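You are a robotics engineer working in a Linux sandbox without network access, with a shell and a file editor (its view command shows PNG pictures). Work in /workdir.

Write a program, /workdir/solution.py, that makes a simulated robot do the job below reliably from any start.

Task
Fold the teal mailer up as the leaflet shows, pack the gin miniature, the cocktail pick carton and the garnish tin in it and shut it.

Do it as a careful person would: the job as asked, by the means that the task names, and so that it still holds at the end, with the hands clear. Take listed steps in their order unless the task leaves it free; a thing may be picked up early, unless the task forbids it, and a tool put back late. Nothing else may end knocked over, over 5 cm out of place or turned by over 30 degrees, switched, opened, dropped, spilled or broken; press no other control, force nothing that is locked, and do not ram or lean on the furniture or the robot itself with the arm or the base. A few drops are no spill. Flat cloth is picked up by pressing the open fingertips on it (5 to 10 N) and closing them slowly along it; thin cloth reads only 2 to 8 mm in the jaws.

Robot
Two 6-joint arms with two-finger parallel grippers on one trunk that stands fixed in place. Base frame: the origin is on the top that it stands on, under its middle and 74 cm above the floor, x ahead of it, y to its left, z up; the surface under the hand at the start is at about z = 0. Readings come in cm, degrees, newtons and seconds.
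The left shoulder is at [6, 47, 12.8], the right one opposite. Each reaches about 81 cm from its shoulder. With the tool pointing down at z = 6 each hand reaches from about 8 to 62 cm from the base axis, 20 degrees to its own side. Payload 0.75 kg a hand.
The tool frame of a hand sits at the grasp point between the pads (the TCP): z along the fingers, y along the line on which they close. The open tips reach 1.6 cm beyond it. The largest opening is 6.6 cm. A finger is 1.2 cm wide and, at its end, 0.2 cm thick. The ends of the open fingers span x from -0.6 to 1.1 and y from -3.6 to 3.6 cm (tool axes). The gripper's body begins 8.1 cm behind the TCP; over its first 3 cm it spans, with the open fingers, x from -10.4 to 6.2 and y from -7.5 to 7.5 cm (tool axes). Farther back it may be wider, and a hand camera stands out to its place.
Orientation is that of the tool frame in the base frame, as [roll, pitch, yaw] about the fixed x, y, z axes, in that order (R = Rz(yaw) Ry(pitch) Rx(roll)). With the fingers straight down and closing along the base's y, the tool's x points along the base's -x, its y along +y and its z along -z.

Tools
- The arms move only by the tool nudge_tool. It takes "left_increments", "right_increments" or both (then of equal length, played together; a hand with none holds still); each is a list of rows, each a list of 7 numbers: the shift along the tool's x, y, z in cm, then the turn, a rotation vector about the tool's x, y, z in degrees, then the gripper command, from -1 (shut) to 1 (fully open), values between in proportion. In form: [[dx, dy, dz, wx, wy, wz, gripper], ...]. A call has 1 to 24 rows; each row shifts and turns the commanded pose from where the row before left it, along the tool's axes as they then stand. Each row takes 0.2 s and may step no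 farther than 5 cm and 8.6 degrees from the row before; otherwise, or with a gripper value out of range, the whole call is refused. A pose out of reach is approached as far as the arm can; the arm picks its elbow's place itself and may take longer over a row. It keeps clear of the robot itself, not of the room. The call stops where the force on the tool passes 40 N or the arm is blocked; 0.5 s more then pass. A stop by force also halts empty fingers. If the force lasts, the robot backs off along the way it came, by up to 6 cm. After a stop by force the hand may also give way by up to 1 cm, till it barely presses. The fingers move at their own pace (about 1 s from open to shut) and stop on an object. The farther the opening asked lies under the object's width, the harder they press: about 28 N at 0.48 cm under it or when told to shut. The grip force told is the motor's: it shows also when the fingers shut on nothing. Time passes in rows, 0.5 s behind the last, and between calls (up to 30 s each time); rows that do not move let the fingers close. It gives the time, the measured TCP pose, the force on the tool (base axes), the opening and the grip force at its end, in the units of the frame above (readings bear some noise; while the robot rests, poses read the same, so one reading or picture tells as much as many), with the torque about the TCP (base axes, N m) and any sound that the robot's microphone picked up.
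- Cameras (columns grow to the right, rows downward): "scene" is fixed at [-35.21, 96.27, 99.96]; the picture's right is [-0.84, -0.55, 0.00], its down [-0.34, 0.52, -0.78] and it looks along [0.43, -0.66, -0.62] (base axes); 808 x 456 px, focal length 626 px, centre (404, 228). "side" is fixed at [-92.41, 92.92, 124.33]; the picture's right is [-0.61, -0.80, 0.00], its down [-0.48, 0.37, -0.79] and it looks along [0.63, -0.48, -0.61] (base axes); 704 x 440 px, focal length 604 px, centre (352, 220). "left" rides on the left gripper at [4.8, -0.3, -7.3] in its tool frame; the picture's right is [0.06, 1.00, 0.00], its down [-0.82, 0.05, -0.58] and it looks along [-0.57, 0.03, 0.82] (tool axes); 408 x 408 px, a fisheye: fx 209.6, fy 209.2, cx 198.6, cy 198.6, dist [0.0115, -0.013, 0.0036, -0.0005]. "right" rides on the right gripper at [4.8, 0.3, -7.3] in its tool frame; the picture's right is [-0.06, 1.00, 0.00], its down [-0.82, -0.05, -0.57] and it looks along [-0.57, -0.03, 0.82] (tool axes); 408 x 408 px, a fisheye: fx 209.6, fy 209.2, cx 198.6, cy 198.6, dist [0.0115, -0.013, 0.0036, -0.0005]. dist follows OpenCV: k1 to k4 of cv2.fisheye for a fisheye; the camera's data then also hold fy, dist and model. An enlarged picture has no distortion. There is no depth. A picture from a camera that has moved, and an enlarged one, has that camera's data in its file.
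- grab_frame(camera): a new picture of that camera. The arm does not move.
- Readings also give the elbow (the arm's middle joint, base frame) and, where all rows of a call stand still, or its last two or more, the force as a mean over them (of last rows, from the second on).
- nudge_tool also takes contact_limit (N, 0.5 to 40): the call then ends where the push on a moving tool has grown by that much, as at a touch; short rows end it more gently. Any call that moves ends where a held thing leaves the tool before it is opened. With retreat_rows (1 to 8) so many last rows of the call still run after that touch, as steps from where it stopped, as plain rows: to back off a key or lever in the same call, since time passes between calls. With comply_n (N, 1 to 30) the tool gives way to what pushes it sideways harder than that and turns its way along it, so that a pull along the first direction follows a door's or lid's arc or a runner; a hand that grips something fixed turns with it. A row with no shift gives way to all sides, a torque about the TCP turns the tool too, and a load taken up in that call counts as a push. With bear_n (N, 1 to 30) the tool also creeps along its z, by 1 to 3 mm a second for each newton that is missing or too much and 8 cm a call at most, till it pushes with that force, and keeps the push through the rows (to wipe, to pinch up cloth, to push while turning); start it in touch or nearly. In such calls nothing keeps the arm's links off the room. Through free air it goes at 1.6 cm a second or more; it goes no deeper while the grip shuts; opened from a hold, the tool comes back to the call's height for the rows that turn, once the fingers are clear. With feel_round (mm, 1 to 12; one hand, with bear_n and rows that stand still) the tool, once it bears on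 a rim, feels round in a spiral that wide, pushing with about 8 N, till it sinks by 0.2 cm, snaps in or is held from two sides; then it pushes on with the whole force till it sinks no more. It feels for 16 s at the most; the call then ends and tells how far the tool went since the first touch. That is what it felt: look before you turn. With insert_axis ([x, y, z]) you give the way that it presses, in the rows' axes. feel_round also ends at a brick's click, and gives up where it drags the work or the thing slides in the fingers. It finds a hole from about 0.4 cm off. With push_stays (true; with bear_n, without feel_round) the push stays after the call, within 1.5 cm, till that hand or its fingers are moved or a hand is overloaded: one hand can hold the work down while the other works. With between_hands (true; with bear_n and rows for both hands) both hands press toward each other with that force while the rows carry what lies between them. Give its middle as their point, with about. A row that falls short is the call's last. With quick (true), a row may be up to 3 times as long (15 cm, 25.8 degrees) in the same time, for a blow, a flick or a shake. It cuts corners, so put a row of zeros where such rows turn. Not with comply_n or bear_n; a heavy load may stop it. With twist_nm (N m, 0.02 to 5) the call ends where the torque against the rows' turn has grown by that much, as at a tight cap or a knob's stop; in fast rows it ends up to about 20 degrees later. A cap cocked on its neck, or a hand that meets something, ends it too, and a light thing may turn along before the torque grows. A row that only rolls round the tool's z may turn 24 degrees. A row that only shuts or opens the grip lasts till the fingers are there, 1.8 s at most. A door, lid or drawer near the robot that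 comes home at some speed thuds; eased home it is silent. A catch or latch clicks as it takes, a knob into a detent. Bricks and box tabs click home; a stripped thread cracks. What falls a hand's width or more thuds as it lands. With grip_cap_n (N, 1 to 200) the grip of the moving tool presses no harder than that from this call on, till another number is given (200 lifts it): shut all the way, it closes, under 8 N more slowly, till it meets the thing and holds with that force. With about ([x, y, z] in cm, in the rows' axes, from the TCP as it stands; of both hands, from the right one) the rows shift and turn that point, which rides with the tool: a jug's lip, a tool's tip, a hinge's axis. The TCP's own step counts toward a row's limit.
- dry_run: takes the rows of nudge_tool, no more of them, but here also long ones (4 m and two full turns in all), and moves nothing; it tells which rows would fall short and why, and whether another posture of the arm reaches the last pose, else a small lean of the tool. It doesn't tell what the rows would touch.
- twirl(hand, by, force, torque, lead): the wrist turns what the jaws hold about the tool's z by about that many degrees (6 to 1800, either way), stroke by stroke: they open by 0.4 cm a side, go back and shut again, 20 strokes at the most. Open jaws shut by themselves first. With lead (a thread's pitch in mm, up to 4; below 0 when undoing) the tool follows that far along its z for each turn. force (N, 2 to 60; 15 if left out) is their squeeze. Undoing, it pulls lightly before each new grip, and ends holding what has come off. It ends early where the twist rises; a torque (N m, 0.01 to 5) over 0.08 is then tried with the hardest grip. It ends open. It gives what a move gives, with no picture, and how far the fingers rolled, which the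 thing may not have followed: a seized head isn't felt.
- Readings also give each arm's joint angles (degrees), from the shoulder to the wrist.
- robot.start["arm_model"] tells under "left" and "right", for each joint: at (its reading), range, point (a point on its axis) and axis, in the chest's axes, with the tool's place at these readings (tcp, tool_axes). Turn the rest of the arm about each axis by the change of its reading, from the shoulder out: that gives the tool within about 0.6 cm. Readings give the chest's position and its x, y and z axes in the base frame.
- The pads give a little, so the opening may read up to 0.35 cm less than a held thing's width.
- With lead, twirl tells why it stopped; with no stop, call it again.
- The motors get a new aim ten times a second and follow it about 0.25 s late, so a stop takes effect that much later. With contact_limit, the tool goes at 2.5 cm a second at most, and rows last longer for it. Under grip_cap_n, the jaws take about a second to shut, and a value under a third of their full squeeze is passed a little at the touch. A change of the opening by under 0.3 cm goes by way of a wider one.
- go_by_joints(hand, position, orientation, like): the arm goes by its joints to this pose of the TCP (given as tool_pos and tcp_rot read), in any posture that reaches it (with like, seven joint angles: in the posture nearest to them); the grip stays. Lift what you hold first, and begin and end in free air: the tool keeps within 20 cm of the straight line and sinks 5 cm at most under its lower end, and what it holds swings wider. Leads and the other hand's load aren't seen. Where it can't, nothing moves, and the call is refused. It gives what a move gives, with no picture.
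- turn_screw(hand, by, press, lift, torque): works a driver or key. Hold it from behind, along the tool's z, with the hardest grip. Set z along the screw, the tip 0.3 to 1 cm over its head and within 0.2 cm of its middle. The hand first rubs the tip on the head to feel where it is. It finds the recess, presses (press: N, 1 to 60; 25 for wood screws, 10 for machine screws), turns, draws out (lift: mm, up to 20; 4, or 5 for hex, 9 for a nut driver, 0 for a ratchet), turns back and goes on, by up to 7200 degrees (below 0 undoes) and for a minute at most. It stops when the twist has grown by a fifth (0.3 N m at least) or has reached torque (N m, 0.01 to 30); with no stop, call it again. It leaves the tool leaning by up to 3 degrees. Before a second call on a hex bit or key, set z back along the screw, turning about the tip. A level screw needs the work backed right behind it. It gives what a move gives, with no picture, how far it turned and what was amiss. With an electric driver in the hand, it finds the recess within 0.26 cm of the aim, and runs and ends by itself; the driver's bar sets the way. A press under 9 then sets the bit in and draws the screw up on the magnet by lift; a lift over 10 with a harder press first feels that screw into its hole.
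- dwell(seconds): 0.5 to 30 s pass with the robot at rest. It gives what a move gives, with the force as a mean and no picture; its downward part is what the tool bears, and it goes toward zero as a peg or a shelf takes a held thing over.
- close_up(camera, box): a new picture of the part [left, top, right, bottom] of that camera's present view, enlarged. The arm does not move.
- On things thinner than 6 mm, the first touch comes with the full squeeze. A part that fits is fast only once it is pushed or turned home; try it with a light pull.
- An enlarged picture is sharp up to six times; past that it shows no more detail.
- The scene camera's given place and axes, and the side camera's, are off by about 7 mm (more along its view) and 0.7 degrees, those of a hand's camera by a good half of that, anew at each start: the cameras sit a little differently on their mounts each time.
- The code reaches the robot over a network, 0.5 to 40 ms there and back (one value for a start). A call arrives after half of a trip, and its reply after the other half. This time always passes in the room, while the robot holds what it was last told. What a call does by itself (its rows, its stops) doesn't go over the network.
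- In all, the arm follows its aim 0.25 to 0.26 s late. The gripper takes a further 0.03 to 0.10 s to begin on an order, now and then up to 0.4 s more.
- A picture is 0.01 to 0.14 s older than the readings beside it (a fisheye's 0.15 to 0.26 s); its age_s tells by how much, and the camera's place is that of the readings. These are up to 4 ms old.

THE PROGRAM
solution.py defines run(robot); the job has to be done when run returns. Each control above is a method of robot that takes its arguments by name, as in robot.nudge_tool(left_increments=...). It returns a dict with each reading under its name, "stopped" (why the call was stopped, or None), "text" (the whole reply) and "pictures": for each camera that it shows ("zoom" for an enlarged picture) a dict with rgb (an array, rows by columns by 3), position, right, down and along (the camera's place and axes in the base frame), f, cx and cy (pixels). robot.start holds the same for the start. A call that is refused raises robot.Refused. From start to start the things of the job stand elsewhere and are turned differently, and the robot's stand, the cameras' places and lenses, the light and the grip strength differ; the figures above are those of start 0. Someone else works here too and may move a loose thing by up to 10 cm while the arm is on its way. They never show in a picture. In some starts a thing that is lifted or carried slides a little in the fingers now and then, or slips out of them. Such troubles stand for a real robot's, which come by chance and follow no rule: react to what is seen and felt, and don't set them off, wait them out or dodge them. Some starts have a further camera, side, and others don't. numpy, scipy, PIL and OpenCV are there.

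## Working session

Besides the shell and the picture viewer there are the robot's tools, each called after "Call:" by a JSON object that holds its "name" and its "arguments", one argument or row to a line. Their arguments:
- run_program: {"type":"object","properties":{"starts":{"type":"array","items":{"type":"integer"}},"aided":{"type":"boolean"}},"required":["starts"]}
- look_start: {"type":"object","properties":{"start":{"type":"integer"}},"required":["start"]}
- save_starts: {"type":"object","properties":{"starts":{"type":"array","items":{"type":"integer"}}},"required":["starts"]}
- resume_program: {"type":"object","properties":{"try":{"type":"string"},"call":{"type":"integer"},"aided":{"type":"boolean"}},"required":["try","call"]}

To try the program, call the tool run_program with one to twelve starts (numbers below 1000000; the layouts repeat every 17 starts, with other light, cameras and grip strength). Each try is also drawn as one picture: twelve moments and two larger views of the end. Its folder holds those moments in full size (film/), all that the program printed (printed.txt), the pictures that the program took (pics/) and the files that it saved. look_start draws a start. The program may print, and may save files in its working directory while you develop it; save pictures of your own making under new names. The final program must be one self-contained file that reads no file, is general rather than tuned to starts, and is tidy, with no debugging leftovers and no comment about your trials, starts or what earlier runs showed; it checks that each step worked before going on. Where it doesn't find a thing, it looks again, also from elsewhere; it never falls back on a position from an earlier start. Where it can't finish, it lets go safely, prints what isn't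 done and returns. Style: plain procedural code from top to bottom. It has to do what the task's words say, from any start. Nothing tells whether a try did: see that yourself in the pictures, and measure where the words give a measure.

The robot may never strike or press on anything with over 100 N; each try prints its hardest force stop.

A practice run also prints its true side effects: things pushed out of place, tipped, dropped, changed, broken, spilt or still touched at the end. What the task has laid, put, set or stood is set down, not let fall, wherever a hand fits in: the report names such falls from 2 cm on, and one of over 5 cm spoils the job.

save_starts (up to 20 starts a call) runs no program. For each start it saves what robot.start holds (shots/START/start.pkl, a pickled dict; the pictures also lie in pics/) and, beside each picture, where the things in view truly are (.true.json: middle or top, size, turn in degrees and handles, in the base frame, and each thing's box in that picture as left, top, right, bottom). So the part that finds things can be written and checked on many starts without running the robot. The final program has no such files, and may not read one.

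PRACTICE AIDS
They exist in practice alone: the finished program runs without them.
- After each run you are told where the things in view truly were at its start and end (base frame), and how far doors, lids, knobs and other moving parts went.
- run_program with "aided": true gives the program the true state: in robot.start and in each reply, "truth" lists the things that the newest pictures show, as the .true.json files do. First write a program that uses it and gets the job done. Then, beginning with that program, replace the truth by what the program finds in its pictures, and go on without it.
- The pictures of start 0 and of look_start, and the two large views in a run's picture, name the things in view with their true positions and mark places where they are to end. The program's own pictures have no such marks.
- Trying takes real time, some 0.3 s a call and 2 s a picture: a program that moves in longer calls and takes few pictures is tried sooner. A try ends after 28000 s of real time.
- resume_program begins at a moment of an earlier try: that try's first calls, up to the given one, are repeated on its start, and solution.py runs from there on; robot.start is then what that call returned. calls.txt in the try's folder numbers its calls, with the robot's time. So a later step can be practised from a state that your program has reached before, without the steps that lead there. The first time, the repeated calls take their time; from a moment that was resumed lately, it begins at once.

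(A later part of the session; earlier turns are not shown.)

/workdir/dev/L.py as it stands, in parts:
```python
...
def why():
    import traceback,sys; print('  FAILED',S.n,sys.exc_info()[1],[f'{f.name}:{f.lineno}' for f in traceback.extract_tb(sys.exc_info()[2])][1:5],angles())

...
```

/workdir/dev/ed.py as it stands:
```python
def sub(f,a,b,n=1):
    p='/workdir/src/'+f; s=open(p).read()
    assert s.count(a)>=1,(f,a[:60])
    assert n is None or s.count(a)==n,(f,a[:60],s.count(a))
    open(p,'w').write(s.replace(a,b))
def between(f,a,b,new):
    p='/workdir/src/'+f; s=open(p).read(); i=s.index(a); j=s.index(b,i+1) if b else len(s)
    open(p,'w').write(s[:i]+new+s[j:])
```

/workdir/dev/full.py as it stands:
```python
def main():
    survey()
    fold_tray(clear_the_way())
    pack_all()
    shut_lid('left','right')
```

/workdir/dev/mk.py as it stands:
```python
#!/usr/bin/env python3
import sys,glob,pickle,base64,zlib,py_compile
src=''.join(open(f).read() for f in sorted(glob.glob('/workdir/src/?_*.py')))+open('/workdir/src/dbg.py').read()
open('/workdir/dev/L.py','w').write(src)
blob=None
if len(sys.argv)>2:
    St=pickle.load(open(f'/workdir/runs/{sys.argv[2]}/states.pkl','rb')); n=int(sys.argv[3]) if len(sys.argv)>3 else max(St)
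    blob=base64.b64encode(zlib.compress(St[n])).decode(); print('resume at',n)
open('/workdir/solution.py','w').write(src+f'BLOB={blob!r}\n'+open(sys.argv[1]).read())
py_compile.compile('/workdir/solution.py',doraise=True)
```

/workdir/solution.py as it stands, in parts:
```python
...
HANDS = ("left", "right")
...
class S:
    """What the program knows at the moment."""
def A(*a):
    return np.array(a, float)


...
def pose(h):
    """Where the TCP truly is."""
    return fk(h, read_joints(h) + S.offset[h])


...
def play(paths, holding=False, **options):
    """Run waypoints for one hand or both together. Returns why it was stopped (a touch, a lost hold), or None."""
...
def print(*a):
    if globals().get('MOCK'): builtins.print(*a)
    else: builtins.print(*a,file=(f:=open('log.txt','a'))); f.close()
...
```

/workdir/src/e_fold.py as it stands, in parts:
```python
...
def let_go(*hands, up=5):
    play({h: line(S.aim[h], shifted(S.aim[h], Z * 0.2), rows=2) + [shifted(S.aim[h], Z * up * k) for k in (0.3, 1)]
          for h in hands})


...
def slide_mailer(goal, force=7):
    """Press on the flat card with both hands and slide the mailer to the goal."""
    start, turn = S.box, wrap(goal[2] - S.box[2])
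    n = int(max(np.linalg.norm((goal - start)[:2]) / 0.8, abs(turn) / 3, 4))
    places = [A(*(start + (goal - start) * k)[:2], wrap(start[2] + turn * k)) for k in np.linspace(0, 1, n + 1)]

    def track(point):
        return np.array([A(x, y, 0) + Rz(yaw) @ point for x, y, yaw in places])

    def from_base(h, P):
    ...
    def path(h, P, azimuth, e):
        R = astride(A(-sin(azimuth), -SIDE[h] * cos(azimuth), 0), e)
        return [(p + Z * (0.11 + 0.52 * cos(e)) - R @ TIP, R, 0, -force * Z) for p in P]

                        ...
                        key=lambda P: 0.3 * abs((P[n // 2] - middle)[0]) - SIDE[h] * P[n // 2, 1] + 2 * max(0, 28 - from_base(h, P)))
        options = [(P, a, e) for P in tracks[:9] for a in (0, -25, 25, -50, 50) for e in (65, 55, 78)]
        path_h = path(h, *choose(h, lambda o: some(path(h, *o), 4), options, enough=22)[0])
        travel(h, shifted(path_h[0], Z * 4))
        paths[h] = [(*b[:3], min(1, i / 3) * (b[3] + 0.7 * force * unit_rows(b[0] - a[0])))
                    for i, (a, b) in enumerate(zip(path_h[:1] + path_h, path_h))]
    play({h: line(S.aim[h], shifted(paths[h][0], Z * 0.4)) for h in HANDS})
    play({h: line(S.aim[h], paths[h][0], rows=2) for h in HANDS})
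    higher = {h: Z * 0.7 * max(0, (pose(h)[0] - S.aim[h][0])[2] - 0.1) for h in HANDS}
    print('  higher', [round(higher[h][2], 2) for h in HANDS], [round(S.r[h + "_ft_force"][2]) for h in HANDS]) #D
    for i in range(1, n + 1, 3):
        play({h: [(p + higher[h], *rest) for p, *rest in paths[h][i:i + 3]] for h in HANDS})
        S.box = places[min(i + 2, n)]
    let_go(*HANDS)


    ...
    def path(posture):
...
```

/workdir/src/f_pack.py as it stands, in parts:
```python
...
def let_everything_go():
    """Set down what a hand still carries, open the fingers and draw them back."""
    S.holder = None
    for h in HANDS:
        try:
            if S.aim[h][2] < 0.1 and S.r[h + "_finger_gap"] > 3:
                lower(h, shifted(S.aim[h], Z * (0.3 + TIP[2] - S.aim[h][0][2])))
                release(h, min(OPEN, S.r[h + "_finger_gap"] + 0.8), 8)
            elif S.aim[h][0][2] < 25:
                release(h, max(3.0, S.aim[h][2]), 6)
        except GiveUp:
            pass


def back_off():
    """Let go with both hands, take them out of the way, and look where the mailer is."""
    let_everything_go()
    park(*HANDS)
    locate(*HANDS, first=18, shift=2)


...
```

```bash
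cd /workdir; cp -r src src_bak5; cat > /tmp/e.py <<'EOF'
import sys; sys.path.insert(0,'/workdir/dev')
from ed import *
between('e_fold.py','    higher = {h: Z * 0.7','    let_go(*HANDS)','''    relief = {h: Z * 0.7 * max(0, (pose(h)[0] - S.aim[h][0])[2] - 0.1) for h in HANDS}
    for i in range(1, n + 1, 2):
        felt = {h: A(*S.r[h + "_ft_force"]) for h in HANDS}
        for h in HANDS:
            relief[h] += A(0.04, 0.04, 0.03) * (felt[h] - np.clip(felt[h], (-9, -9, 5), (9, 9, 12)))
        print('    felt', *[felt[h].round() for h in HANDS], *[relief[h].round(1) for h in HANDS]) #D
        play({h: [(p + relief[h], *rest) for p, *rest in paths[h][i:i + 2]] for h in HANDS})
        S.box = places[min(i + 1, n)]
''')
sub('e_fold.py','"""Press on the flat card with both hands and slide the mailer to the goal."""','"""Press on the flat card with both hands and slide the mailer to the goal. A hand that starts to jam gives way."""')
EOF
python3 /tmp/e.py; cat > dev/final.py <<'EOF'
#!/usr/bin/env python3
import glob,py_compile,sys
src=''.join(open(f).read() for f in sorted(glob.glob('/workdir/src/?_*.py')))
src=''.join(l for l in src.splitlines(True) if not l.rstrip().endswith('#D'))
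out=sys.argv[1] if len(sys.argv)>1 else '/workdir/solution.py'
open(out,'w').write(src); py_compile.compile(out,doraise=True); print(out,len(src.splitlines()),'lines')
EOF
python3 dev/final.py /tmp/fin.py; python3 -m pyflakes /tmp/fin.py 2>&1 | head; grep -nE "print|show\(|truth|angles\(\)|side\(|why\(|#D" /tmp/fin.py | head -20; python3 dev/mk.py dev/full.py; cat dev/mockall.sh; N=4 dev/mockall.sh 0 1 2 7
```

```text
python3.13: No module named pyflakes
1456:def raise_side(h):
1728:def set_aside(name, clear):
2052:        set_aside(name, keeps_clear(plans[a][0]))
2121:        print("The mailer is folded, packed and shut.")
2124:        print("Stopped: %s. Not done: %s." % (trouble, ", ".join(left_to_do)))
#!/bin/bash
cd /workdir; for s in "$@"; do echo $s; done | xargs -P2 -I{} sh -c 'OMP_NUM_THREADS=1 python3 dev/mock.py {} > /tmp/mock_{}.txt 2>&1'
for s in "$@"; do echo "== $s: $(grep -v '^ *\^\|^    [a-zA-Z]\|^Traceback' /tmp/mock_$s.txt | sed 's/File "[^"]*", //' | cut -c1-210 | tail -${N:-9})"; done
== 0: plan left (array([23.,  4., 90.]), array([32., -8., 95.]), array([26.,  0., 90.])) [2 2 2]
plan right (array([24., -4., 90.]), array([31., 12., 90.]), array([26.,  0., 90.])) [2 2 2]
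lifter right [24. -4. 90.] [31. 12. 90.] [26.  0. 90.] []
mock ok t= 924 calls 609
== 1: plan left (array([20.,  8., 90.]), array([ 29., -10.,  95.]), array([26.,  0., 90.])) [2.  1.5 2. ]
plan right (array([19., -8., 90.]), array([ 28.,  18., 100.]), array([26.,  0., 90.])) [2.  1.8 2. ]
lifter right [19. -8. 90.] [ 28.  18. 100.] [26.  0. 90.] ['gin miniature', 'cocktail pick carton']
mock ok t= 1065 calls 710
== 2: lifter left [28.7   3.08 90.  ] [32.  0. 90.] [26.  0. 90.] ['garnish tin']
mock ok t= 791 calls 535
== 7: lifter left [33.7  10.08 90.  ] [32.  0. 90.] [26.  0. 90.] ['gin miniature', 'garnish tin']
mock ok t= 810 calls 550Traceback (most recent call last):
    code = loader.source_to_code(source_bytes, dfile or file,
                                 _optimize=optimize)
  File "<frozen importlib._bootstrap_external>", line 1087, in source_to_code
  File "<frozen importlib._bootstrap>", line 488, in _call_with_frames_removed
  File "/tmp/fin.py", line 1800
    back_off()
    ^^^^^^^^
IndentationError: expected an indented block after 'except' statement on line 1799

During handling of the above exception, another exception occurred:

Traceback (most recent call last):
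  File "/workdir/dev/final.py", line 6, in <module>
    open(out,'w').write(src); py_compile.compile(out,doraise=True); print(out,len(src.splitlines()),'lines')
                              ~~~~~~~~~~~~~~~~~~^^^^^^^^^^^^^^^^^^
py_compile.PyCompileError: Sorry: IndentationError: expected an indented block after 'except' statement on line 1799 (fin.py, line 1800)
```

```bash
cd /workdir; cat > /tmp/e.py <<'EOF'
import sys; sys.path.insert(0,'/workdir/dev')
from ed import *
sub('f_pack.py','''        except GiveUp:
            why() #D
        back_off()
''','''        except GiveUp:
            why() #D
            pass
        back_off()
''')
EOF
python3 /tmp/e.py; python3 dev/final.py /tmp/fin.py; python3 dev/mk.py dev/full.py; python3 -c "print([(s,s%17) for s in (1004,1005,1014,1020,2001,2002,2003,2004,2009,2012,2013,2015)])"
```

```text
/tmp/fin.py 2125 lines
[(1004, 1), (1005, 2), (1014, 11), (1020, 0), (2001, 12), (2002, 13), (2003, 14), (2004, 15), (2009, 3), (2012, 6), (2013, 7), (2015, 9)]
```

Call:
{"name": "run_program", "arguments": {
  "starts": [1004,1005,1014,1020,2001,2002,2003,2004,2009,2012,2013,2015],
  "aided": true
}}

```text
start 1004: the program ran to its end; ended at 791 s after 478 calls; force stops 1, the hardest at 40 N; side effects: none; picture: runs/072_start1004/film.png
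truly, at the start (base frame, cm): teal mailer middle [10.6, -20.3, 0.1], turned -71.0 degrees; gin miniature middle [2.7, 14.6, 1.0], turned -138.0 degrees; teal mailer inside top [11.0, -20.2, 0.2], turned -71.0 degrees; cocktail pick carton middle [23.4, -37.0, 1.0], turned 16.0 degrees; garnish tin middle [23.6, -52.0, 0.9], turned 48.0 degrees; teal mailer right lid wing middle [29.0, -24.2, 0.1], turned to 0.0 degrees (shut 90.0, open 0.0); leaflet middle [50.4, -20.1, 13.3], turned -74.0 degrees; teal mailer right back ear middle [21.5, -27.8, 0.1], turned to 0.0 degrees (shut 90.0, open 0.0); teal mailer right inner wall middle [16.2, -36.4, 0.1], turned to 0.0 degrees (shut 90.0, open 0.0); teal mailer right wall top middle [15.3, -33.7, 0.1], turned to -0.0 degrees (shut 90.0, open 0.0); teal mailer right outer wall middle [14.3, -31.0, 0.1], turned to -0.0 degrees (shut 90.0, open 0.0); teal mailer lid middle [25.7, -15.0, 0.1], turned to -0.0 degrees (shut 90.0, open 0.0); teal mailer back wall middle [18.2, -17.6, 0.1], turned to -0.0 degrees (shut 90.0, open 0.0); teal mailer tuck flap middle [32.9, -12.5, 0.1], turned to -0.0 degrees (shut 90.0, open 0.0); teal mailer right front ear middle [6.6, -33.0, 0.1], turned to -0.0 degrees (shut 90.0, open 0.0); teal mailer front wall middle [3.0, -22.9, 0.1], turned to -0.0 degrees (shut 90.0, open 0.0)
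truly, at the end (base frame, cm): teal mailer middle [18.3, 8.3, 0.1], turned 91.0 degrees; gin miniature middle [25.7, 36.2, 1.0], turned -138.0 degrees; teal mailer inside top [17.9, 8.3, 0.2], turned 91.0 degrees; cocktail pick carton middle [26.2, -40.0, 0.9], turned 46.0 degrees; garnish tin middle [23.6, -52.0, 0.9], turned 48.0 degrees; teal mailer right inner wall middle [18.1, 25.4, 0.1], turned to 0.1 degrees (shut 90.0, open 0.0); teal mailer right wall top middle [18.1, 22.6, 0.1], turned to -0.1 degrees (shut 90.0, open 0.0); teal mailer right front ear middle [26.1, 19.1, 0.1], turned to 0.3 degrees (shut 90.0, open 0.0); teal mailer right outer wall middle [18.2, 19.6, 0.1], turned to 0.2 degrees (shut 90.0, open 0.0); teal mailer right back ear middle [10.3, 18.9, 0.1], turned to 0.3 degrees (shut 90.0, open 0.0); leaflet middle [50.8, -20.0, 13.3], turned -75.0 degrees; teal mailer front wall middle [26.3, 8.4, 0.1], turned to 0.3 degrees (shut 90.0, open 0.0); teal mailer left inner wall middle [18.5, -8.8, 0.1], turned to 0.1 degrees (shut 90.0, open 0.0); teal mailer right lid wing middle [2.0, 17.9, 0.1], turned to 0.3 degrees (shut 90.0, open 0.0); teal mailer left wall top middle [18.5, -5.9, 0.1], turned to -0.1 degrees (shut 90.0, open 0.0); teal mailer back wall middle [10.2, 8.2, 0.1], turned to 0.0 degrees (shut 90.0, open 0.0)
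truly, parts that move: teal mailer right lid wing turns from 90 (shut) to 0 (open) degrees: 0 at the start, 0 to 0.4 on the way, 0.3 at the end; teal mailer right back ear turns from 90 (shut) to 0 (open) degrees: 0 at the start, 0 to 0.4 on the way, 0.3 at the end; teal mailer right inner wall turns from 90 (shut) to 0 (open) degrees: 0 at the start, 0 to 0.4 on the way, 0.1 at the end; teal mailer right wall top turns from 90 (shut) to 0 (open) degrees: -0 at the start, -0.3 to 0.5 on the way, -0.1 at the end; teal mailer right outer wall turns from 90 (shut) to 0 (open) degrees: -0 at the start, -0.1 to 0.2 on the way, 0.2 at the end; teal mailer lid turns from 90 (shut) to 0 (open) degrees: -0 at the start, -0.1 to 0.1 on the way, -0 at the end; teal mailer back wall turns from 90 (shut) to 0 (open) degrees: -0 at the start, -0.2 to 0.1 on the way, 0 at the end; teal mailer tuck flap turns from 90 (shut) to 0 (open) degrees: -0 at the start, -0 to 0.6 on the way, 0.5 at the end
GiveUp('the front wall could not be folded') ['fold_tray', 'persist']

start 1005: the program ran to its end; ended at 993 s after 605 calls; force stops 3, the hardest at 40 N; side effects: none; picture: runs/072_start1005/film.png
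truly, at the start (base frame, cm): teal mailer middle [17.4, 1.4, 0.1], turned 55.0 degrees; gin miniature middle [5.4, -31.6, 1.0], turned -175.0 degrees; teal mailer inside top [17.0, 1.6, 0.2], turned 55.0 degrees; cocktail pick carton middle [18.0, 31.0, 0.9], turned -178.0 degrees; garnish tin middle [24.2, 19.9, 1.1], turned -40.0 degrees; teal mailer front wall middle [23.9, -3.2, 0.1], turned to -0.0 degrees (shut 90.0, open 0.0); teal mailer right front ear middle [30.0, 5.6, 0.1], turned to -0.0 degrees (shut 90.0, open 0.0); teal mailer left front ear middle [17.7, -11.9, 0.1], turned to -0.0 degrees (shut 90.0, open 0.0); teal mailer right outer wall middle [23.9, 10.6, 0.1], turned to -0.0 degrees (shut 90.0, open 0.0); teal mailer left outer wall middle [10.9, -7.8, 0.1], turned to -0.0 degrees (shut 90.0, open 0.0); teal mailer right inner wall middle [27.2, 15.4, 0.1], turned to -0.0 degrees (shut 90.0, open 0.0); teal mailer right wall top middle [25.6, 13.0, 0.1], turned to -0.0 degrees (shut 90.0, open 0.0); teal mailer left wall top middle [9.2, -10.2, 0.1], turned to -0.0 degrees (shut 90.0, open 0.0); teal mailer back wall middle [10.8, 6.0, 0.1], turned to 0.0 degrees (shut 90.0, open 0.0); teal mailer left inner wall middle [7.5, -12.6, 0.1], turned to -0.0 degrees (shut 90.0, open 0.0); teal mailer right back ear middle [17.1, 14.7, 0.1], turned to 0.0 degrees (shut 90.0, open 0.0)
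truly, at the end (base frame, cm): teal mailer middle [27.5, 0.3, 0.1], turned 88.0 degrees; cocktail pick carton middle [27.3, 3.4, 1.1], turned 178.0 degrees; garnish tin middle [27.3, 3.2, 2.8], turned 17.0 degrees; teal mailer left wall top middle [27.2, -8.0, 5.5], turned to 87.9 degrees (shut 90.0, open 0.0); teal mailer right wall top middle [27.8, 8.7, 5.5], turned to 87.8 degrees (shut 90.0, open 0.0); teal mailer left outer wall middle [27.2, -8.3, 2.8], turned to 89.5 degrees (shut 90.0, open 0.0); teal mailer left inner wall middle [27.2, -7.7, 2.9], turned to 91.4 degrees (shut 90.0, open 0.0); teal mailer right outer wall middle [27.8, 8.9, 2.8], turned to 89.5 degrees (shut 90.0, open 0.0); teal mailer left front ear middle [30.3, -8.1, 2.7], turned to 89.5 degrees (shut 90.0, open 0.0); teal mailer right lid wing middle [27.6, 8.0, 3.3], turned to 93.2 degrees (shut 90.0, open 0.0); teal mailer right inner wall middle [27.8, 8.4, 2.9], turned to 91.4 degrees (shut 90.0, open 0.0); teal mailer lid middle [27.2, 0.4, 5.3], turned to 94.6 degrees (shut 90.0, open 0.0); teal mailer tuck flap middle [32.5, 0.2, 2.7], turned to 84.6 degrees (shut 90.0, open 0.0); teal mailer front wall middle [32.9, 0.1, 2.8], turned to 88.2 degrees (shut 90.0, open 0.0)
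truly, parts that move: teal mailer front wall turns from 90 (shut) to 0 (open) degrees: -0 at the start, -0 to 162.5 on the way, 88.2 at the end; teal mailer right front ear turns from 90 (shut) to 0 (open) degrees: -0 at the start, -75.1 to 170.6 on the way, 89.5 at the end; teal mailer left front ear turns from 90 (shut) to 0 (open) degrees: -0 at the start, -75.1 to 172 on the way, 89.5 at the end; teal mailer right outer wall turns from 90 (shut) to 0 (open) degrees: -0 at the start, -0 to 90.6 on the way, 89.5 at the end; teal mailer left outer wall turns from 90 (shut) to 0 (open) degrees: -0 at the start, -0 to 90.6 on the way, 89.5 at the end; teal mailer right inner wall turns from 90 (shut) to 0 (open) degrees: -0 at the start, -0 to 107.3 on the way, 91.4 at the end; teal mailer right wall top turns from 90 (shut) to 0 (open) degrees: -0 at the start, -0.3 to 95 on the way, 87.8 at the end; teal mailer left wall top turns from 90 (shut) to 0 (open) degrees: -0 at the start, -0.3 to 95.6 on the way, 87.9 at the end

start 1014: the program ran to its end; ended at 865 s after 539 calls; force stops 0; side effects: none; picture: runs/072_start1014/film.png
truly, at the start (base frame, cm): teal mailer middle [22.3, -3.8, 0.1], turned 90.0 degrees; gin miniature middle [4.4, -24.8, 1.0], turned -37.0 degrees; teal mailer inside top [21.9, -3.8, 0.2], turned 90.0 degrees; cocktail pick carton middle [4.9, 29.5, 0.9], turned 106.0 degrees; garnish tin middle [20.1, 25.2, 0.9], turned -96.0 degrees; teal mailer left front ear middle [30.2, -14.5, 0.1], turned to -0.0 degrees (shut 90.0, open 0.0); teal mailer front wall middle [30.3, -3.8, 0.1], turned to 0.0 degrees (shut 90.0, open 0.0); teal mailer left outer wall middle [22.3, -15.1, 0.1], turned to -0.0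 degrees (shut 90.0, open 0.0); teal mailer left wall top middle [22.3, -18.0, 0.1], turned to 0.0 degrees (shut 90.0, open 0.0); teal mailer left inner wall middle [22.3, -20.9, 0.1], turned to 0.0 degrees (shut 90.0, open 0.0); teal mailer right front ear middle [30.2, 6.9, 0.1], turned to -0.0 degrees (shut 90.0, open 0.0); teal mailer left back ear middle [14.4, -14.5, 0.1], turned to 0.0 degrees (shut 90.0, open 0.0); teal mailer back wall middle [14.3, -3.8, 0.1], turned to -0.0 degrees (shut 90.0, open 0.0); teal mailer right outer wall middle [22.3, 7.5, 0.1], turned to -0.0 degrees (shut 90.0, open 0.0); teal mailer right inner wall middle [22.4, 13.3, 0.1], turned to 0.0 degrees (shut 90.0, open 0.0); teal mailer right wall top middle [22.4, 10.4, 0.1], turned to 0.0 degrees (shut 90.0, open 0.0)
truly, at the end (base frame, cm): teal mailer middle [25.6, 0.1, 0.1], turned 89.0 degrees; gin miniature middle [25.1, -2.6, 1.2], turned -91.0 degrees; cocktail pick carton middle [25.5, 3.2, 1.1], turned 180.0 degrees; garnish tin middle [24.9, 3.2, 2.8], turned -36.0 degrees; teal mailer left wall top middle [25.5, -8.3, 5.5], turned to 87.6 degrees (shut 90.0, open 0.0); teal mailer right wall top middle [25.7, 8.5, 5.5], turned to 88.3 degrees (shut 90.0, open 0.0); teal mailer left outer wall middle [25.5, -8.5, 2.8], turned to 89.5 degrees (shut 90.0, open 0.0); teal mailer right outer wall middle [25.7, 8.7, 2.8], turned to 89.5 degrees (shut 90.0, open 0.0); teal mailer left lid wing middle [25.2, -7.5, 3.3], turned to 95.1 degrees (shut 90.0, open 0.0); teal mailer left inner wall middle [25.5, -8.0, 2.9], turned to 91.6 degrees (shut 90.0, open 0.0); teal mailer right lid wing middle [25.4, 7.8, 3.3], turned to 92.4 degrees (shut 90.0, open 0.0); teal mailer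 right inner wall middle [25.7, 8.2, 2.9], turned to 91.0 degrees (shut 90.0, open 0.0); teal mailer left front ear middle [28.5, -8.3, 2.6], turned to 89.5 degrees (shut 90.0, open 0.0); teal mailer right front ear middle [28.7, 8.4, 2.6], turned to 89.5 degrees (shut 90.0, open 0.0); teal mailer lid middle [25.2, 0.1, 5.3], turned to 95.4 degrees (shut 90.0, open 0.0); teal mailer back wall middle [20.1, 0.2, 2.8], turned to 86.9 degrees (shut 90.0, open 0.0)
truly, parts that move: teal mailer left front ear turns from 90 (shut) to 0 (open) degrees: -0 at the start, -77.7 to 171.8 on the way, 89.5 at the end; teal mailer front wall turns from 90 (shut) to 0 (open) degrees: 0 at the start, 0 to 163.3 on the way, 90.1 at the end; teal mailer left outer wall turns from 90 (shut) to 0 (open) degrees: -0 at the start, -0 to 90.6 on the way, 89.5 at the end; teal mailer left wall top turns from 90 (shut) to 0 (open) degrees: 0 at the start, -0.2 to 95.3 on the way, 87.6 at the end; teal mailer left inner wall turns from 90 (shut) to 0 (open) degrees: 0 at the start, 0 to 107.6 on the way, 91.6 at the end; teal mailer right front ear turns from 90 (shut) to 0 (open) degrees: -0 at the start, -77.7 to 170.8 on the way, 89.5 at the end; teal mailer left back ear turns from 90 (shut) to 0 (open) degrees: 0 at the start, -79.3 to 165.9 on the way, 89.4 at the end; teal mailer back wall turns from 90 (shut) to 0 (open) degrees: -0 at the start, -0.4 to 167.3 on the way, 86.9 at the end

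start 1020: the program ran to its end; ended at 1019 s after 607 calls; force stops 0; side effects: none; picture: runs/072_start1020/film.png
truly, at the start (base frame, cm): teal mailer middle [15.7, -13.0, 0.1], turned -91.0 degrees; gin miniature middle [1.9, 22.0, 1.0], turned -172.0 degrees; teal mailer inside top [16.1, -13.0, 0.2], turned -91.0 degrees; cocktail pick carton middle [25.9, -45.3, 0.9], turned -161.0 degrees; garnish tin middle [25.8, -33.7, 0.9], turned -36.0 degrees; teal mailer right lid wing middle [31.7, -23.0, 0.1], turned to 0.0 degrees (shut 90.0, open 0.0); teal mailer right back ear middle [23.4, -23.8, 0.1], turned to 0.0 degrees (shut 90.0, open 0.0); teal mailer right inner wall middle [15.4, -30.1, 0.1], turned to 0.0 degrees (shut 90.0, open 0.0); teal mailer right wall top middle [15.5, -27.3, 0.1], turned to 0.0 degrees (shut 90.0, open 0.0); teal mailer right outer wall middle [15.5, -24.3, 0.1], turned to -0.0 degrees (shut 90.0, open 0.0); teal mailer lid middle [31.7, -13.2, 0.1], turned to -0.0 degrees (shut 90.0, open 0.0); teal mailer back wall middle [23.7, -13.1, 0.1], turned to -0.0 degrees (shut 90.0, open 0.0); teal mailer tuck flap middle [39.3, -13.4, 0.1], turned to -0.0 degrees (shut 90.0, open 0.0); teal mailer right front ear middle [7.6, -23.6, 0.1], turned to -0.0 degrees (shut 90.0, open 0.0); teal mailer left lid wing middle [32.0, -3.5, 0.1], turned to 0.0 degrees (shut 90.0, open 0.0); teal mailer front wall middle [7.7, -12.9, 0.1], turned to 0.0 degrees (shut 90.0, open 0.0)
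truly, at the end (base frame, cm): teal mailer middle [26.8, -0.1, 0.1], turned 97.0 degrees; gin miniature middle [25.9, 3.5, 1.2], turned -75.0 degrees; teal mailer left wall top middle [27.8, -8.4, 5.5], turned to 87.3 degrees (shut 90.0, open 0.0); teal mailer right wall top middle [25.8, 8.2, 5.5], turned to 87.4 degrees (shut 90.0, open 0.0); teal mailer left outer wall middle [27.8, -8.6, 2.8], turned to 89.5 degrees (shut 90.0, open 0.0); teal mailer left inner wall middle [27.7, -8.1, 2.9], turned to 91.9 degrees (shut 90.0, open 0.0); teal mailer right outer wall middle [25.8, 8.5, 2.8], turned to 89.5 degrees (shut 90.0, open 0.0); teal mailer right lid wing middle [25.5, 7.4, 3.3], turned to 93.8 degrees (shut 90.0, open 0.0); teal mailer right inner wall middle [25.8, 7.9, 2.9], turned to 91.8 degrees (shut 90.0, open 0.0); teal mailer left front ear middle [30.8, -8.0, 2.7], turned to 89.5 degrees (shut 90.0, open 0.0); teal mailer lid middle [26.4, -0.1, 5.3], turned to 95.8 degrees (shut 90.0, open 0.0); teal mailer back wall middle [21.3, -0.7, 2.8], turned to 86.5 degrees (shut 90.0, open 0.0); teal mailer tuck flap middle [31.7, 0.5, 2.7], turned to 83.3 degrees (shut 90.0, open 0.0); teal mailer front wall middle [32.1, 0.5, 2.8], turned to 89.7 degrees (shut 90.0, open 0.0)
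truly, parts that move: teal mailer right lid wing turns from 90 (shut) to 0 (open) degrees: 0 at the start, 0 to 167.2 on the way, 93.8 at the end; teal mailer right back ear turns from 90 (shut) to 0 (open) degrees: 0 at the start, -46.4 to 170.9 on the way, 89.4 at the end; teal mailer right inner wall turns from 90 (shut) to 0 (open) degrees: 0 at the start, 0 to 107.4 on the way, 91.8 at the end; teal mailer right wall top turns from 90 (shut) to 0 (open) degrees: 0 at the start, -0.3 to 88.8 on the way, 87.4 at the end; teal mailer right outer wall turns from 90 (shut) to 0 (open) degrees: -0 at the start, -0 to 90.6 on the way, 89.5 at the end; teal mailer lid turns from 90 (shut) to 0 (open) degrees: -0 at the start, -91.7 to 95.8 on the way, 95.8 at the end; teal mailer back wall turns from 90 (shut) to 0 (open) degrees: -0 at the start, -0.3 to 167 on the way, 86.5 at the end; teal mailer tuck flap turns from 90 (shut) to 0 (open) degrees: -0 at the start, -0 to 113.3 on the way, 83.3 at the end

start 2001: the program ran to its end; ended at 932 s after 565 calls; force stops 0; side effects: none; picture: runs/072_start2001/film.png
truly, at the start (base frame, cm): teal mailer middle [18.4, -3.7, 0.1], turned 109.0 degrees; gin miniature middle [4.1, -30.8, 1.0], turned -63.0 degrees; teal mailer inside top [18.0, -3.8, 0.2], turned 109.0 degrees; cocktail pick carton middle [25.3, 19.9, 0.9], turned 121.0 degrees; garnish tin middle [7.9, 32.2, 0.9], turned -118.0 degrees; teal mailer left front ear middle [29.3, -11.3, 0.1], turned to -0.0 degrees (shut 90.0, open 0.0); teal mailer left wall top middle [23.0, -17.2, 0.1], turned to 0.0 degrees (shut 90.0, open 0.0); teal mailer left outer wall middle [22.0, -14.4, 0.1], turned to -0.0 degrees (shut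 90.0, open 0.0); teal mailer left inner wall middle [23.9, -19.9, 0.1], turned to 0.0 degrees (shut 90.0, open 0.0); teal mailer front wall middle [26.0, -1.1, 0.1], turned to 0.0 degrees (shut 90.0, open 0.0); teal mailer right front ear middle [22.4, 8.9, 0.1], turned to -0.0 degrees (shut 90.0, open 0.0); teal mailer left back ear middle [14.3, -16.3, 0.1], turned to 0.0 degrees (shut 90.0, open 0.0); teal mailer back wall middle [10.8, -6.3, 0.1], turned to -0.0 degrees (shut 90.0, open 0.0); teal mailer right inner wall middle [12.9, 12.5, 0.1], turned to 0.0 degrees (shut 90.0, open 0.0); teal mailer right wall top middle [13.8, 9.8, 0.1], turned to 0.0 degrees (shut 90.0, open 0.0); teal mailer right outer wall middle [14.8, 7.0, 0.1], turned to -0.0 degrees (shut 90.0, open 0.0)
truly, at the end (base frame, cm): teal mailer middle [25.9, 0.6, 0.1], turned 88.0 degrees; cocktail pick carton middle [25.6, 3.7, 1.1], turned 179.0 degrees; garnish tin middle [25.8, 3.1, 2.8], turned -60.0 degrees; teal mailer left wall top middle [25.7, -7.8, 5.5], turned to 87.3 degrees (shut 90.0, open 0.0); teal mailer right wall top middle [26.2, 8.9, 5.5], turned to 87.1 degrees (shut 90.0, open 0.0); teal mailer left outer wall middle [25.6, -8.0, 2.8], turned to 89.5 degrees (shut 90.0, open 0.0); teal mailer right outer wall middle [26.2, 9.2, 2.8], turned to 89.5 degrees (shut 90.0, open 0.0); teal mailer right lid wing middle [25.9, 8.3, 3.3], turned to 91.3 degrees (shut 90.0, open 0.0); teal mailer right inner wall middle [26.2, 8.6, 2.9], turned to 92.1 degrees (shut 90.0, open 0.0); teal mailer right front ear middle [29.3, 8.8, 2.7], turned to 89.5 degrees (shut 90.0, open 0.0); teal mailer lid middle [25.5, 0.6, 5.3], turned to 95.3 degrees (shut 90.0, open 0.0); teal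 mailer back wall middle [20.4, 0.7, 2.8], turned to 86.9 degrees (shut 90.0, open 0.0); teal mailer tuck flap middle [30.9, 0.4, 2.7], turned to 83.7 degrees (shut 90.0, open 0.0); teal mailer front wall middle [31.3, 0.4, 2.8], turned to 89.4 degrees (shut 90.0, open 0.0)
truly, parts that move: teal mailer left front ear turns from 90 (shut) to 0 (open) degrees: -0 at the start, -74.8 to 169.9 on the way, 89.5 at the end; teal mailer left wall top turns from 90 (shut) to 0 (open) degrees: 0 at the start, -0.4 to 91.2 on the way, 87.3 at the end; teal mailer left outer wall turns from 90 (shut) to 0 (open) degrees: -0 at the start, -0 to 90.6 on the way, 89.5 at the end; teal mailer left inner wall turns from 90 (shut) to 0 (open) degrees: 0 at the start, 0 to 107.7 on the way, 92 at the end; teal mailer front wall turns from 90 (shut) to 0 (open) degrees: 0 at the start, 0 to 162.4 on the way, 89.4 at the end; teal mailer right front ear turns from 90 (shut) to 0 (open) degrees: -0 at the start, -74.8 to 171.1 on the way, 89.5 at the end; teal mailer left back ear turns from 90 (shut) to 0 (open) degrees: 0 at the start, -79.1 to 172 on the way, 89.4 at the end; teal mailer back wall turns from 90 (shut) to 0 (open) degrees: -0 at the start, -0.7 to 166.7 on the way, 86.9 at the end

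start 2002: the program ran to its end; ended at 857 s after 522 calls; force stops 0; side effects: none; picture: runs/072_start2002/film.png
truly, at the start (base frame, cm): teal mailer middle [24.6, 4.6, 0.1], turned 84.0 degrees; gin miniature middle [3.3, -22.0, 1.0], turned 25.0 degrees; teal mailer inside top [24.2, 4.6, 0.2], turned 84.0 degrees; cocktail pick carton middle [24.9, 30.1, 0.9], turned 19.0 degrees; garnish tin middle [11.5, 34.1, 0.9], turned 100.0 degrees; teal mailer front wall middle [32.6, 3.8, 0.1], turned to 0.0 degrees (shut 90.0, open 0.0); teal mailer left front ear middle [31.4, -6.8, 0.1], turned to -0.0 degrees (shut 90.0, open 0.0); teal mailer left outer wall middle [23.5, -6.7, 0.1], turned to -0.0 degrees (shut 90.0, open 0.0); teal mailer left wall top middle [23.2, -9.6, 0.1], turned to 0.0 degrees (shut 90.0, open 0.0); teal mailer back wall middle [16.6, 5.4, 0.1], turned to -0.0 degrees (shut 90.0, open 0.0); teal mailer left inner wall middle [23.0, -12.5, 0.1], turned to 0.0 degrees (shut 90.0, open 0.0); teal mailer left back ear middle [15.7, -5.3, 0.1], turned to 0.0 degrees (shut 90.0, open 0.0); teal mailer right front ear middle [33.5, 14.4, 0.1], turned to -0.0 degrees (shut 90.0, open 0.0); teal mailer right outer wall middle [25.7, 15.8, 0.1], turned to -0.0 degrees (shut 90.0, open 0.0); teal mailer right wall top middle [26.0, 18.7, 0.1], turned to 0.0 degrees (shut 90.0, open 0.0); teal mailer right back ear middle [17.8, 16.0, 0.1], turned to 0.0 degrees (shut 90.0, open 0.0)
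truly, at the end (base frame, cm): teal mailer middle [25.6, 1.4, 0.1], turned 90.0 degrees; cocktail pick carton middle [25.6, 4.7, 1.1], turned 0.0 degrees; garnish tin middle [25.3, 4.4, 2.8], turned 159.0 degrees; teal mailer right wall top middle [25.6, 9.8, 5.5], turned to 87.8 degrees (shut 90.0, open 0.0); teal mailer left wall top middle [25.7, -7.0, 5.5], turned to 87.7 degrees (shut 90.0, open 0.0); teal mailer right outer wall middle [25.6, 10.0, 2.8], turned to 89.5 degrees (shut 90.0, open 0.0); teal mailer right lid wing middle [25.3, 9.0, 3.3], turned to 94.3 degrees (shut 90.0, open 0.0); teal mailer right inner wall middle [25.6, 9.5, 2.9], turned to 91.5 degrees (shut 90.0, open 0.0); teal mailer right front ear middle [28.7, 9.8, 2.7], turned to 89.5 degrees (shut 90.0, open 0.0); teal mailer left outer wall middle [25.7, -7.2, 2.8], turned to 89.5 degrees (shut 90.0, open 0.0); teal mailer left lid wing middle [25.4, -6.3, 3.3], turned to 93.0 degrees (shut 90.0, open 0.0); teal mailer left front ear middle [28.7, -7.0, 2.7], turned to 89.5 degrees (shut 90.0, open 0.0); teal mailer lid middle [25.3, 1.4, 5.3], turned to 95.0 degrees (shut 90.0, open 0.0); teal mailer back wall middle [20.2, 1.4, 2.8], turned to 87.2 degrees (shut 90.0, open 0.0); teal mailer tuck flap middle [30.6, 1.4, 2.7], turned to 84.1 degrees (shut 90.0, open 0.0); teal mailer front wall middle [31.1, 1.4, 2.8], turned to 88.7 degrees (shut 90.0, open 0.0)
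truly, parts that move: teal mailer front wall turns from 90 (shut) to 0 (open) degrees: 0 at the start, 0 to 162.8 on the way, 88.7 at the end; teal mailer left front ear turns from 90 (shut) to 0 (open) degrees: -0 at the start, -76.1 to 170.1 on the way, 89.5 at the end; teal mailer left outer wall turns from 90 (shut) to 0 (open) degrees: -0 at the start, -0 to 90.6 on the way, 89.5 at the end; teal mailer left wall top turns from 90 (shut) to 0 (open) degrees: 0 at the start, -0.2 to 93.3 on the way, 87.7 at the end; teal mailer back wall turns from 90 (shut) to 0 (open) degrees: -0 at the start, -0 to 167.9 on the way, 87.2 at the end; teal mailer left inner wall turns from 90 (shut) to 0 (open) degrees: 0 at the start, 0 to 107.2 on the way, 91.5 at the end; teal mailer left back ear turns from 90 (shut) to 0 (open) degrees: 0 at the start, -47.2 to 168.1 on the way, 89.4 at the end; teal mailer right front ear turns from 90 (shut) to 0 (open) degrees: -0 at the start, -76.1 to 170.6 on the way, 89.5 at the end

start 2003: the program ran to its end; ended at 897 s after 707 calls; force stops 1, the hardest at 40 N; side effects: gin miniature was let fall 4 cm into its place; picture: runs/072_start2003/film.png
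truly, at the start (base frame, cm): teal mailer middle [24.7, 5.0, 0.1], turned 60.0 degrees; gin miniature middle [17.7, -25.8, 1.0], turned 13.0 degrees; teal mailer inside top [24.4, 5.2, 0.2], turned 60.0 degrees; cocktail pick carton middle [27.1, 38.0, 0.9], turned -133.0 degrees; garnish tin middle [13.4, 35.2, 0.9], turned -170.0 degrees; teal mailer right inner wall middle [33.3, 19.8, 0.1], turned to 0.0 degrees (shut 90.0, open 0.0); teal mailer right wall top middle [31.9, 17.3, 0.1], turned to 0.0 degrees (shut 90.0, open 0.0); teal mailer right outer wall middle [30.4, 14.8, 0.1], turned to -0.0 degrees (shut 90.0, open 0.0); teal mailer right back ear middle [23.3, 18.2, 0.1], turned to 0.0 degrees (shut 90.0, open 0.0); teal mailer right lid wing middle [15.7, 21.6, 0.1], turned to 0.0 degrees (shut 90.0, open 0.0); teal mailer right front ear middle [36.9, 10.3, 0.1], turned to -0.0 degrees (shut 90.0, open 0.0); teal mailer back wall middle [17.8, 9.1, 0.1], turned to -0.0 degrees (shut 90.0, open 0.0)
truly, at the end (base frame, cm): teal mailer middle [26.4, 0.4, 0.1], turned 90.0 degrees; gin miniature middle [25.9, -2.5, 1.2], turned -91.0 degrees; teal mailer inside top [26.0, 0.4, 0.2], turned 90.0 degrees; cocktail pick carton middle [27.1, 38.0, 0.9], turned -133.0 degrees; garnish tin middle [13.4, 35.2, 0.9], turned -170.0 degrees; teal mailer right lid wing middle [16.4, 10.2, 8.7], turned to 2.0 degrees (shut 90.0, open 0.0); teal mailer left lid wing middle [16.3, -9.3, 8.7], turned to 0.5 degrees (shut 90.0, open 0.0); teal mailer right wall top middle [26.4, 8.8, 5.5], turned to 88.2 degrees (shut 90.0, open 0.0); teal mailer left wall top middle [26.4, -8.0, 5.5], turned to 88.1 degrees (shut 90.0, open 0.0); teal mailer right outer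 wall middle [26.4, 9.0, 2.8], turned to 89.5 degrees (shut 90.0, open 0.0); teal mailer right inner wall middle [26.4, 8.5, 2.9], turned to 92.0 degrees (shut 90.0, open 0.0); teal mailer left outer wall middle [26.4, -8.2, 2.8], turned to 89.5 degrees (shut 90.0, open 0.0); teal mailer left inner wall middle [26.4, -7.7, 2.9], turned to 91.3 degrees (shut 90.0, open 0.0); teal mailer tuck flap middle [10.3, 0.4, 13.1], turned to -0.0 degrees (shut 90.0, open 0.0); teal mailer lid middle [16.5, 0.4, 8.6], turned to -50.1 degrees (shut 90.0, open 0.0); teal mailer back wall middle [20.9, 0.4, 2.8], turned to 86.3 degrees (shut 90.0, open 0.0)
truly, parts that move: teal mailer right inner wall turns from 90 (shut) to 0 (open) degrees: 0 at the start, 0 to 106.2 on the way, 92 at the end; teal mailer right wall top turns from 90 (shut) to 0 (open) degrees: 0 at the start, -0.3 to 93.3 on the way, 88.2 at the end; teal mailer right outer wall turns from 90 (shut) to 0 (open) degrees: -0 at the start, -0 to 90.6 on the way, 89.5 at the end; teal mailer right back ear turns from 90 (shut) to 0 (open) degrees: 0 at the start, -81.9 to 168.2 on the way, 89.4 at the end; teal mailer right lid wing turns from 90 (shut) to 0 (open) degrees: 0 at the start, -4.7 to 8 on the way, 2 at the end; teal mailer right front ear turns from 90 (shut) to 0 (open) degrees: -0 at the start, -73.9 to 171.1 on the way, 89.5 at the end; teal mailer back wall turns from 90 (shut) to 0 (open) degrees: -0 at the start, -0.1 to 167.9 on the way, 86.3 at the end; teal mailer left inner wall turns from 90 (shut) to 0 (open) degrees: 0 at the start, 0 to 107.2 on the way, 91.3 at the end
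GiveUp('the gin miniature could not be packed') ['pack_all', 'pack']

start 2004: the program ran to its end; ended at 657 s after 424 calls; force stops 0; side effects: kit box flap is still touched; picture: runs/072_start2004/film.png
truly, at the start (base frame, cm): teal mailer middle [22.6, 25.1, 0.1], turned 93.0 degrees; gin miniature middle [24.6, -23.8, 1.0], turned 168.0 degrees; teal mailer inside top [22.2, 25.1, 0.2], turned 93.0 degrees; cocktail pick carton middle [12.7, 60.5, 0.9], turned -68.0 degrees; garnish tin middle [25.6, 55.1, 0.9], turned 76.0 degrees; teal mailer right front ear middle [29.9, 36.2, 0.1], turned to -0.0 degrees (shut 90.0, open 0.0); teal mailer right inner wall middle [21.7, 42.2, 0.1], turned to 0.0 degrees (shut 90.0, open 0.0); teal mailer right wall top middle [21.8, 39.3, 0.1], turned to 0.0 degrees (shut 90.0, open 0.0); teal mailer right outer wall middle [22.0, 36.4, 0.1], turned to -0.0 degrees (shut 90.0, open 0.0); teal mailer right back ear middle [14.2, 35.3, 0.1], turned to 0.0 degrees (shut 90.0, open 0.0); teal mailer front wall middle [30.6, 25.5, 0.1], turned to 0.0 degrees (shut 90.0, open 0.0); teal mailer back wall middle [14.6, 24.6, 0.1], turned to -0.0 degrees (shut 90.0, open 0.0); teal mailer right lid wing middle [6.0, 33.9, 0.1], turned to 0.0 degrees (shut 90.0, open 0.0); teal mailer left front ear middle [31.1, 14.9, 0.1], turned to -0.0 degrees (shut 90.0, open 0.0); teal mailer lid middle [6.7, 24.2, 0.1], turned to -0.0 degrees (shut 90.0, open 0.0); teal mailer left outer wall middle [23.3, 13.8, 0.1], turned to -0.0 degrees (shut 90.0, open 0.0)
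truly, at the end (base frame, cm): teal mailer middle [13.6, 23.0, 3.4], turned 157.0 degrees; gin miniature middle [18.8, 7.4, 1.0], turned 126.0 degrees; teal mailer inside top [13.5, 22.6, 3.3], turned 157.0 degrees; cocktail pick carton middle [12.7, 60.5, 0.9], turned -68.0 degrees; garnish tin middle [25.6, 55.1, 0.9], turned 76.0 degrees; teal mailer front wall middle [14.6, 25.3, 8.9], turned to 87.9 degrees (shut 90.0, open 0.0); teal mailer left outer wall middle [20.9, 18.0, 5.5], turned to 89.5 degrees (shut 90.0, open 0.0); teal mailer left wall top middle [20.0, 16.5, 7.6], turned to 89.7 degrees (shut 90.0, open 0.0); teal mailer right inner wall middle [5.5, 24.6, 5.6], turned to 90.6 degrees (shut 90.0, open 0.0); teal mailer right wall top middle [4.6, 23.1, 7.6], turned to 89.1 degrees (shut 90.0, open 0.0); teal mailer right outer wall middle [5.1, 24.8, 5.5], turned to 89.5 degrees (shut 90.0, open 0.0)
truly, parts that move: teal mailer right front ear turns from 90 (shut) to 0 (open) degrees: -0 at the start, -72.2 to 171.1 on the way, 89.5 at the end; teal mailer right inner wall turns from 90 (shut) to 0 (open) degrees: 0 at the start, 0 to 104.6 on the way, 90.6 at the end; teal mailer right wall top turns from 90 (shut) to 0 (open) degrees: 0 at the start, -0.4 to 96.3 on the way, 89.1 at the end; teal mailer right outer wall turns from 90 (shut) to 0 (open) degrees: -0 at the start, -0 to 90.6 on the way, 89.5 at the end; teal mailer right back ear turns from 90 (shut) to 0 (open) degrees: 0 at the start, -78.1 to 165.3 on the way, 89.4 at the end; teal mailer front wall turns from 90 (shut) to 0 (open) degrees: 0 at the start, 0 to 161.5 on the way, 87.9 at the end; teal mailer back wall turns from 90 (shut) to 0 (open) degrees: -0 at the start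, -0.2 to 166 on the way, 86.5 at the end; teal mailer right lid wing turns from 90 (shut) to 0 (open) degrees: 0 at the start, -0.8 to 10.8 on the way, 3.2 at the end
GiveUp('the gin miniature was not found') ['pack_all', 'pack', 'find_things']

start 2009: the program ran to its end; ended at 827 s after 501 calls; force stops 0; side effects: none; picture: runs/072_start2009/film.png
truly, at the start (base frame, cm): teal mailer middle [25.8, 7.5, 0.1], turned 99.0 degrees; gin miniature middle [4.6, -26.3, 1.0], turned 116.0 degrees; teal mailer inside top [25.4, 7.5, 0.2], turned 99.0 degrees; cocktail pick carton middle [12.7, 31.4, 0.9], turned -95.0 degrees; garnish tin middle [26.5, 34.9, 0.9], turned -164.0 degrees; teal mailer left outer wall middle [27.5, -3.6, 0.1], turned to -0.0 degrees (shut 90.0, open 0.0); teal mailer left front ear middle [35.2, -1.8, 0.1], turned to -0.0 degrees (shut 90.0, open 0.0); teal mailer left wall top middle [27.9, -6.5, 0.1], turned to 0.0 degrees (shut 90.0, open 0.0); teal mailer front wall middle [33.7, 8.7, 0.1], turned to 0.0 degrees (shut 90.0, open 0.0); teal mailer left inner wall middle [28.3, -9.4, 0.1], turned to 0.0 degrees (shut 90.0, open 0.0); teal mailer left back ear middle [19.6, -4.2, 0.1], turned to 0.0 degrees (shut 90.0, open 0.0); teal mailer back wall middle [17.8, 6.3, 0.1], turned to -0.0 degrees (shut 90.0, open 0.0); teal mailer right front ear middle [32.0, 19.3, 0.1], turned to -0.0 degrees (shut 90.0, open 0.0); teal mailer right outer wall middle [24.1, 18.7, 0.1], turned to -0.0 degrees (shut 90.0, open 0.0); teal mailer left lid wing middle [11.3, -4.5, 0.1], turned to 0.0 degrees (shut 90.0, open 0.0); teal mailer lid middle [10.0, 5.1, 0.1], turned to -0.0 degrees (shut 90.0, open 0.0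)
truly, at the end (base frame, cm): teal mailer middle [27.3, 0.5, 0.1], turned 89.0 degrees; cocktail pick carton middle [27.2, 3.8, 1.1], turned 0.0 degrees; garnish tin middle [27.2, 3.4, 2.8], turned -106.0 degrees; teal mailer left wall top middle [27.2, -7.8, 5.5], turned to 88.5 degrees (shut 90.0, open 0.0); teal mailer right wall top middle [27.4, 8.9, 5.5], turned to 87.7 degrees (shut 90.0, open 0.0); teal mailer left outer wall middle [27.2, -8.1, 2.8], turned to 89.5 degrees (shut 90.0, open 0.0); teal mailer left inner wall middle [27.2, -7.6, 2.9], turned to 90.8 degrees (shut 90.0, open 0.0); teal mailer right outer wall middle [27.4, 9.1, 2.8], turned to 89.5 degrees (shut 90.0, open 0.0); teal mailer left front ear middle [30.3, -7.9, 2.7], turned to 89.5 degrees (shut 90.0, open 0.0); teal mailer right lid wing middle [27.1, 8.1, 3.3], turned to 95.1 degrees (shut 90.0, open 0.0); teal mailer right inner wall middle [27.4, 8.6, 2.9], turned to 91.5 degrees (shut 90.0, open 0.0); teal mailer lid middle [26.9, 0.5, 5.3], turned to 95.3 degrees (shut 90.0, open 0.0); teal mailer tuck flap middle [32.3, 0.5, 2.7], turned to 83.7 degrees (shut 90.0, open 0.0); teal mailer front wall middle [32.7, 0.5, 2.8], turned to 88.4 degrees (shut 90.0, open 0.0)
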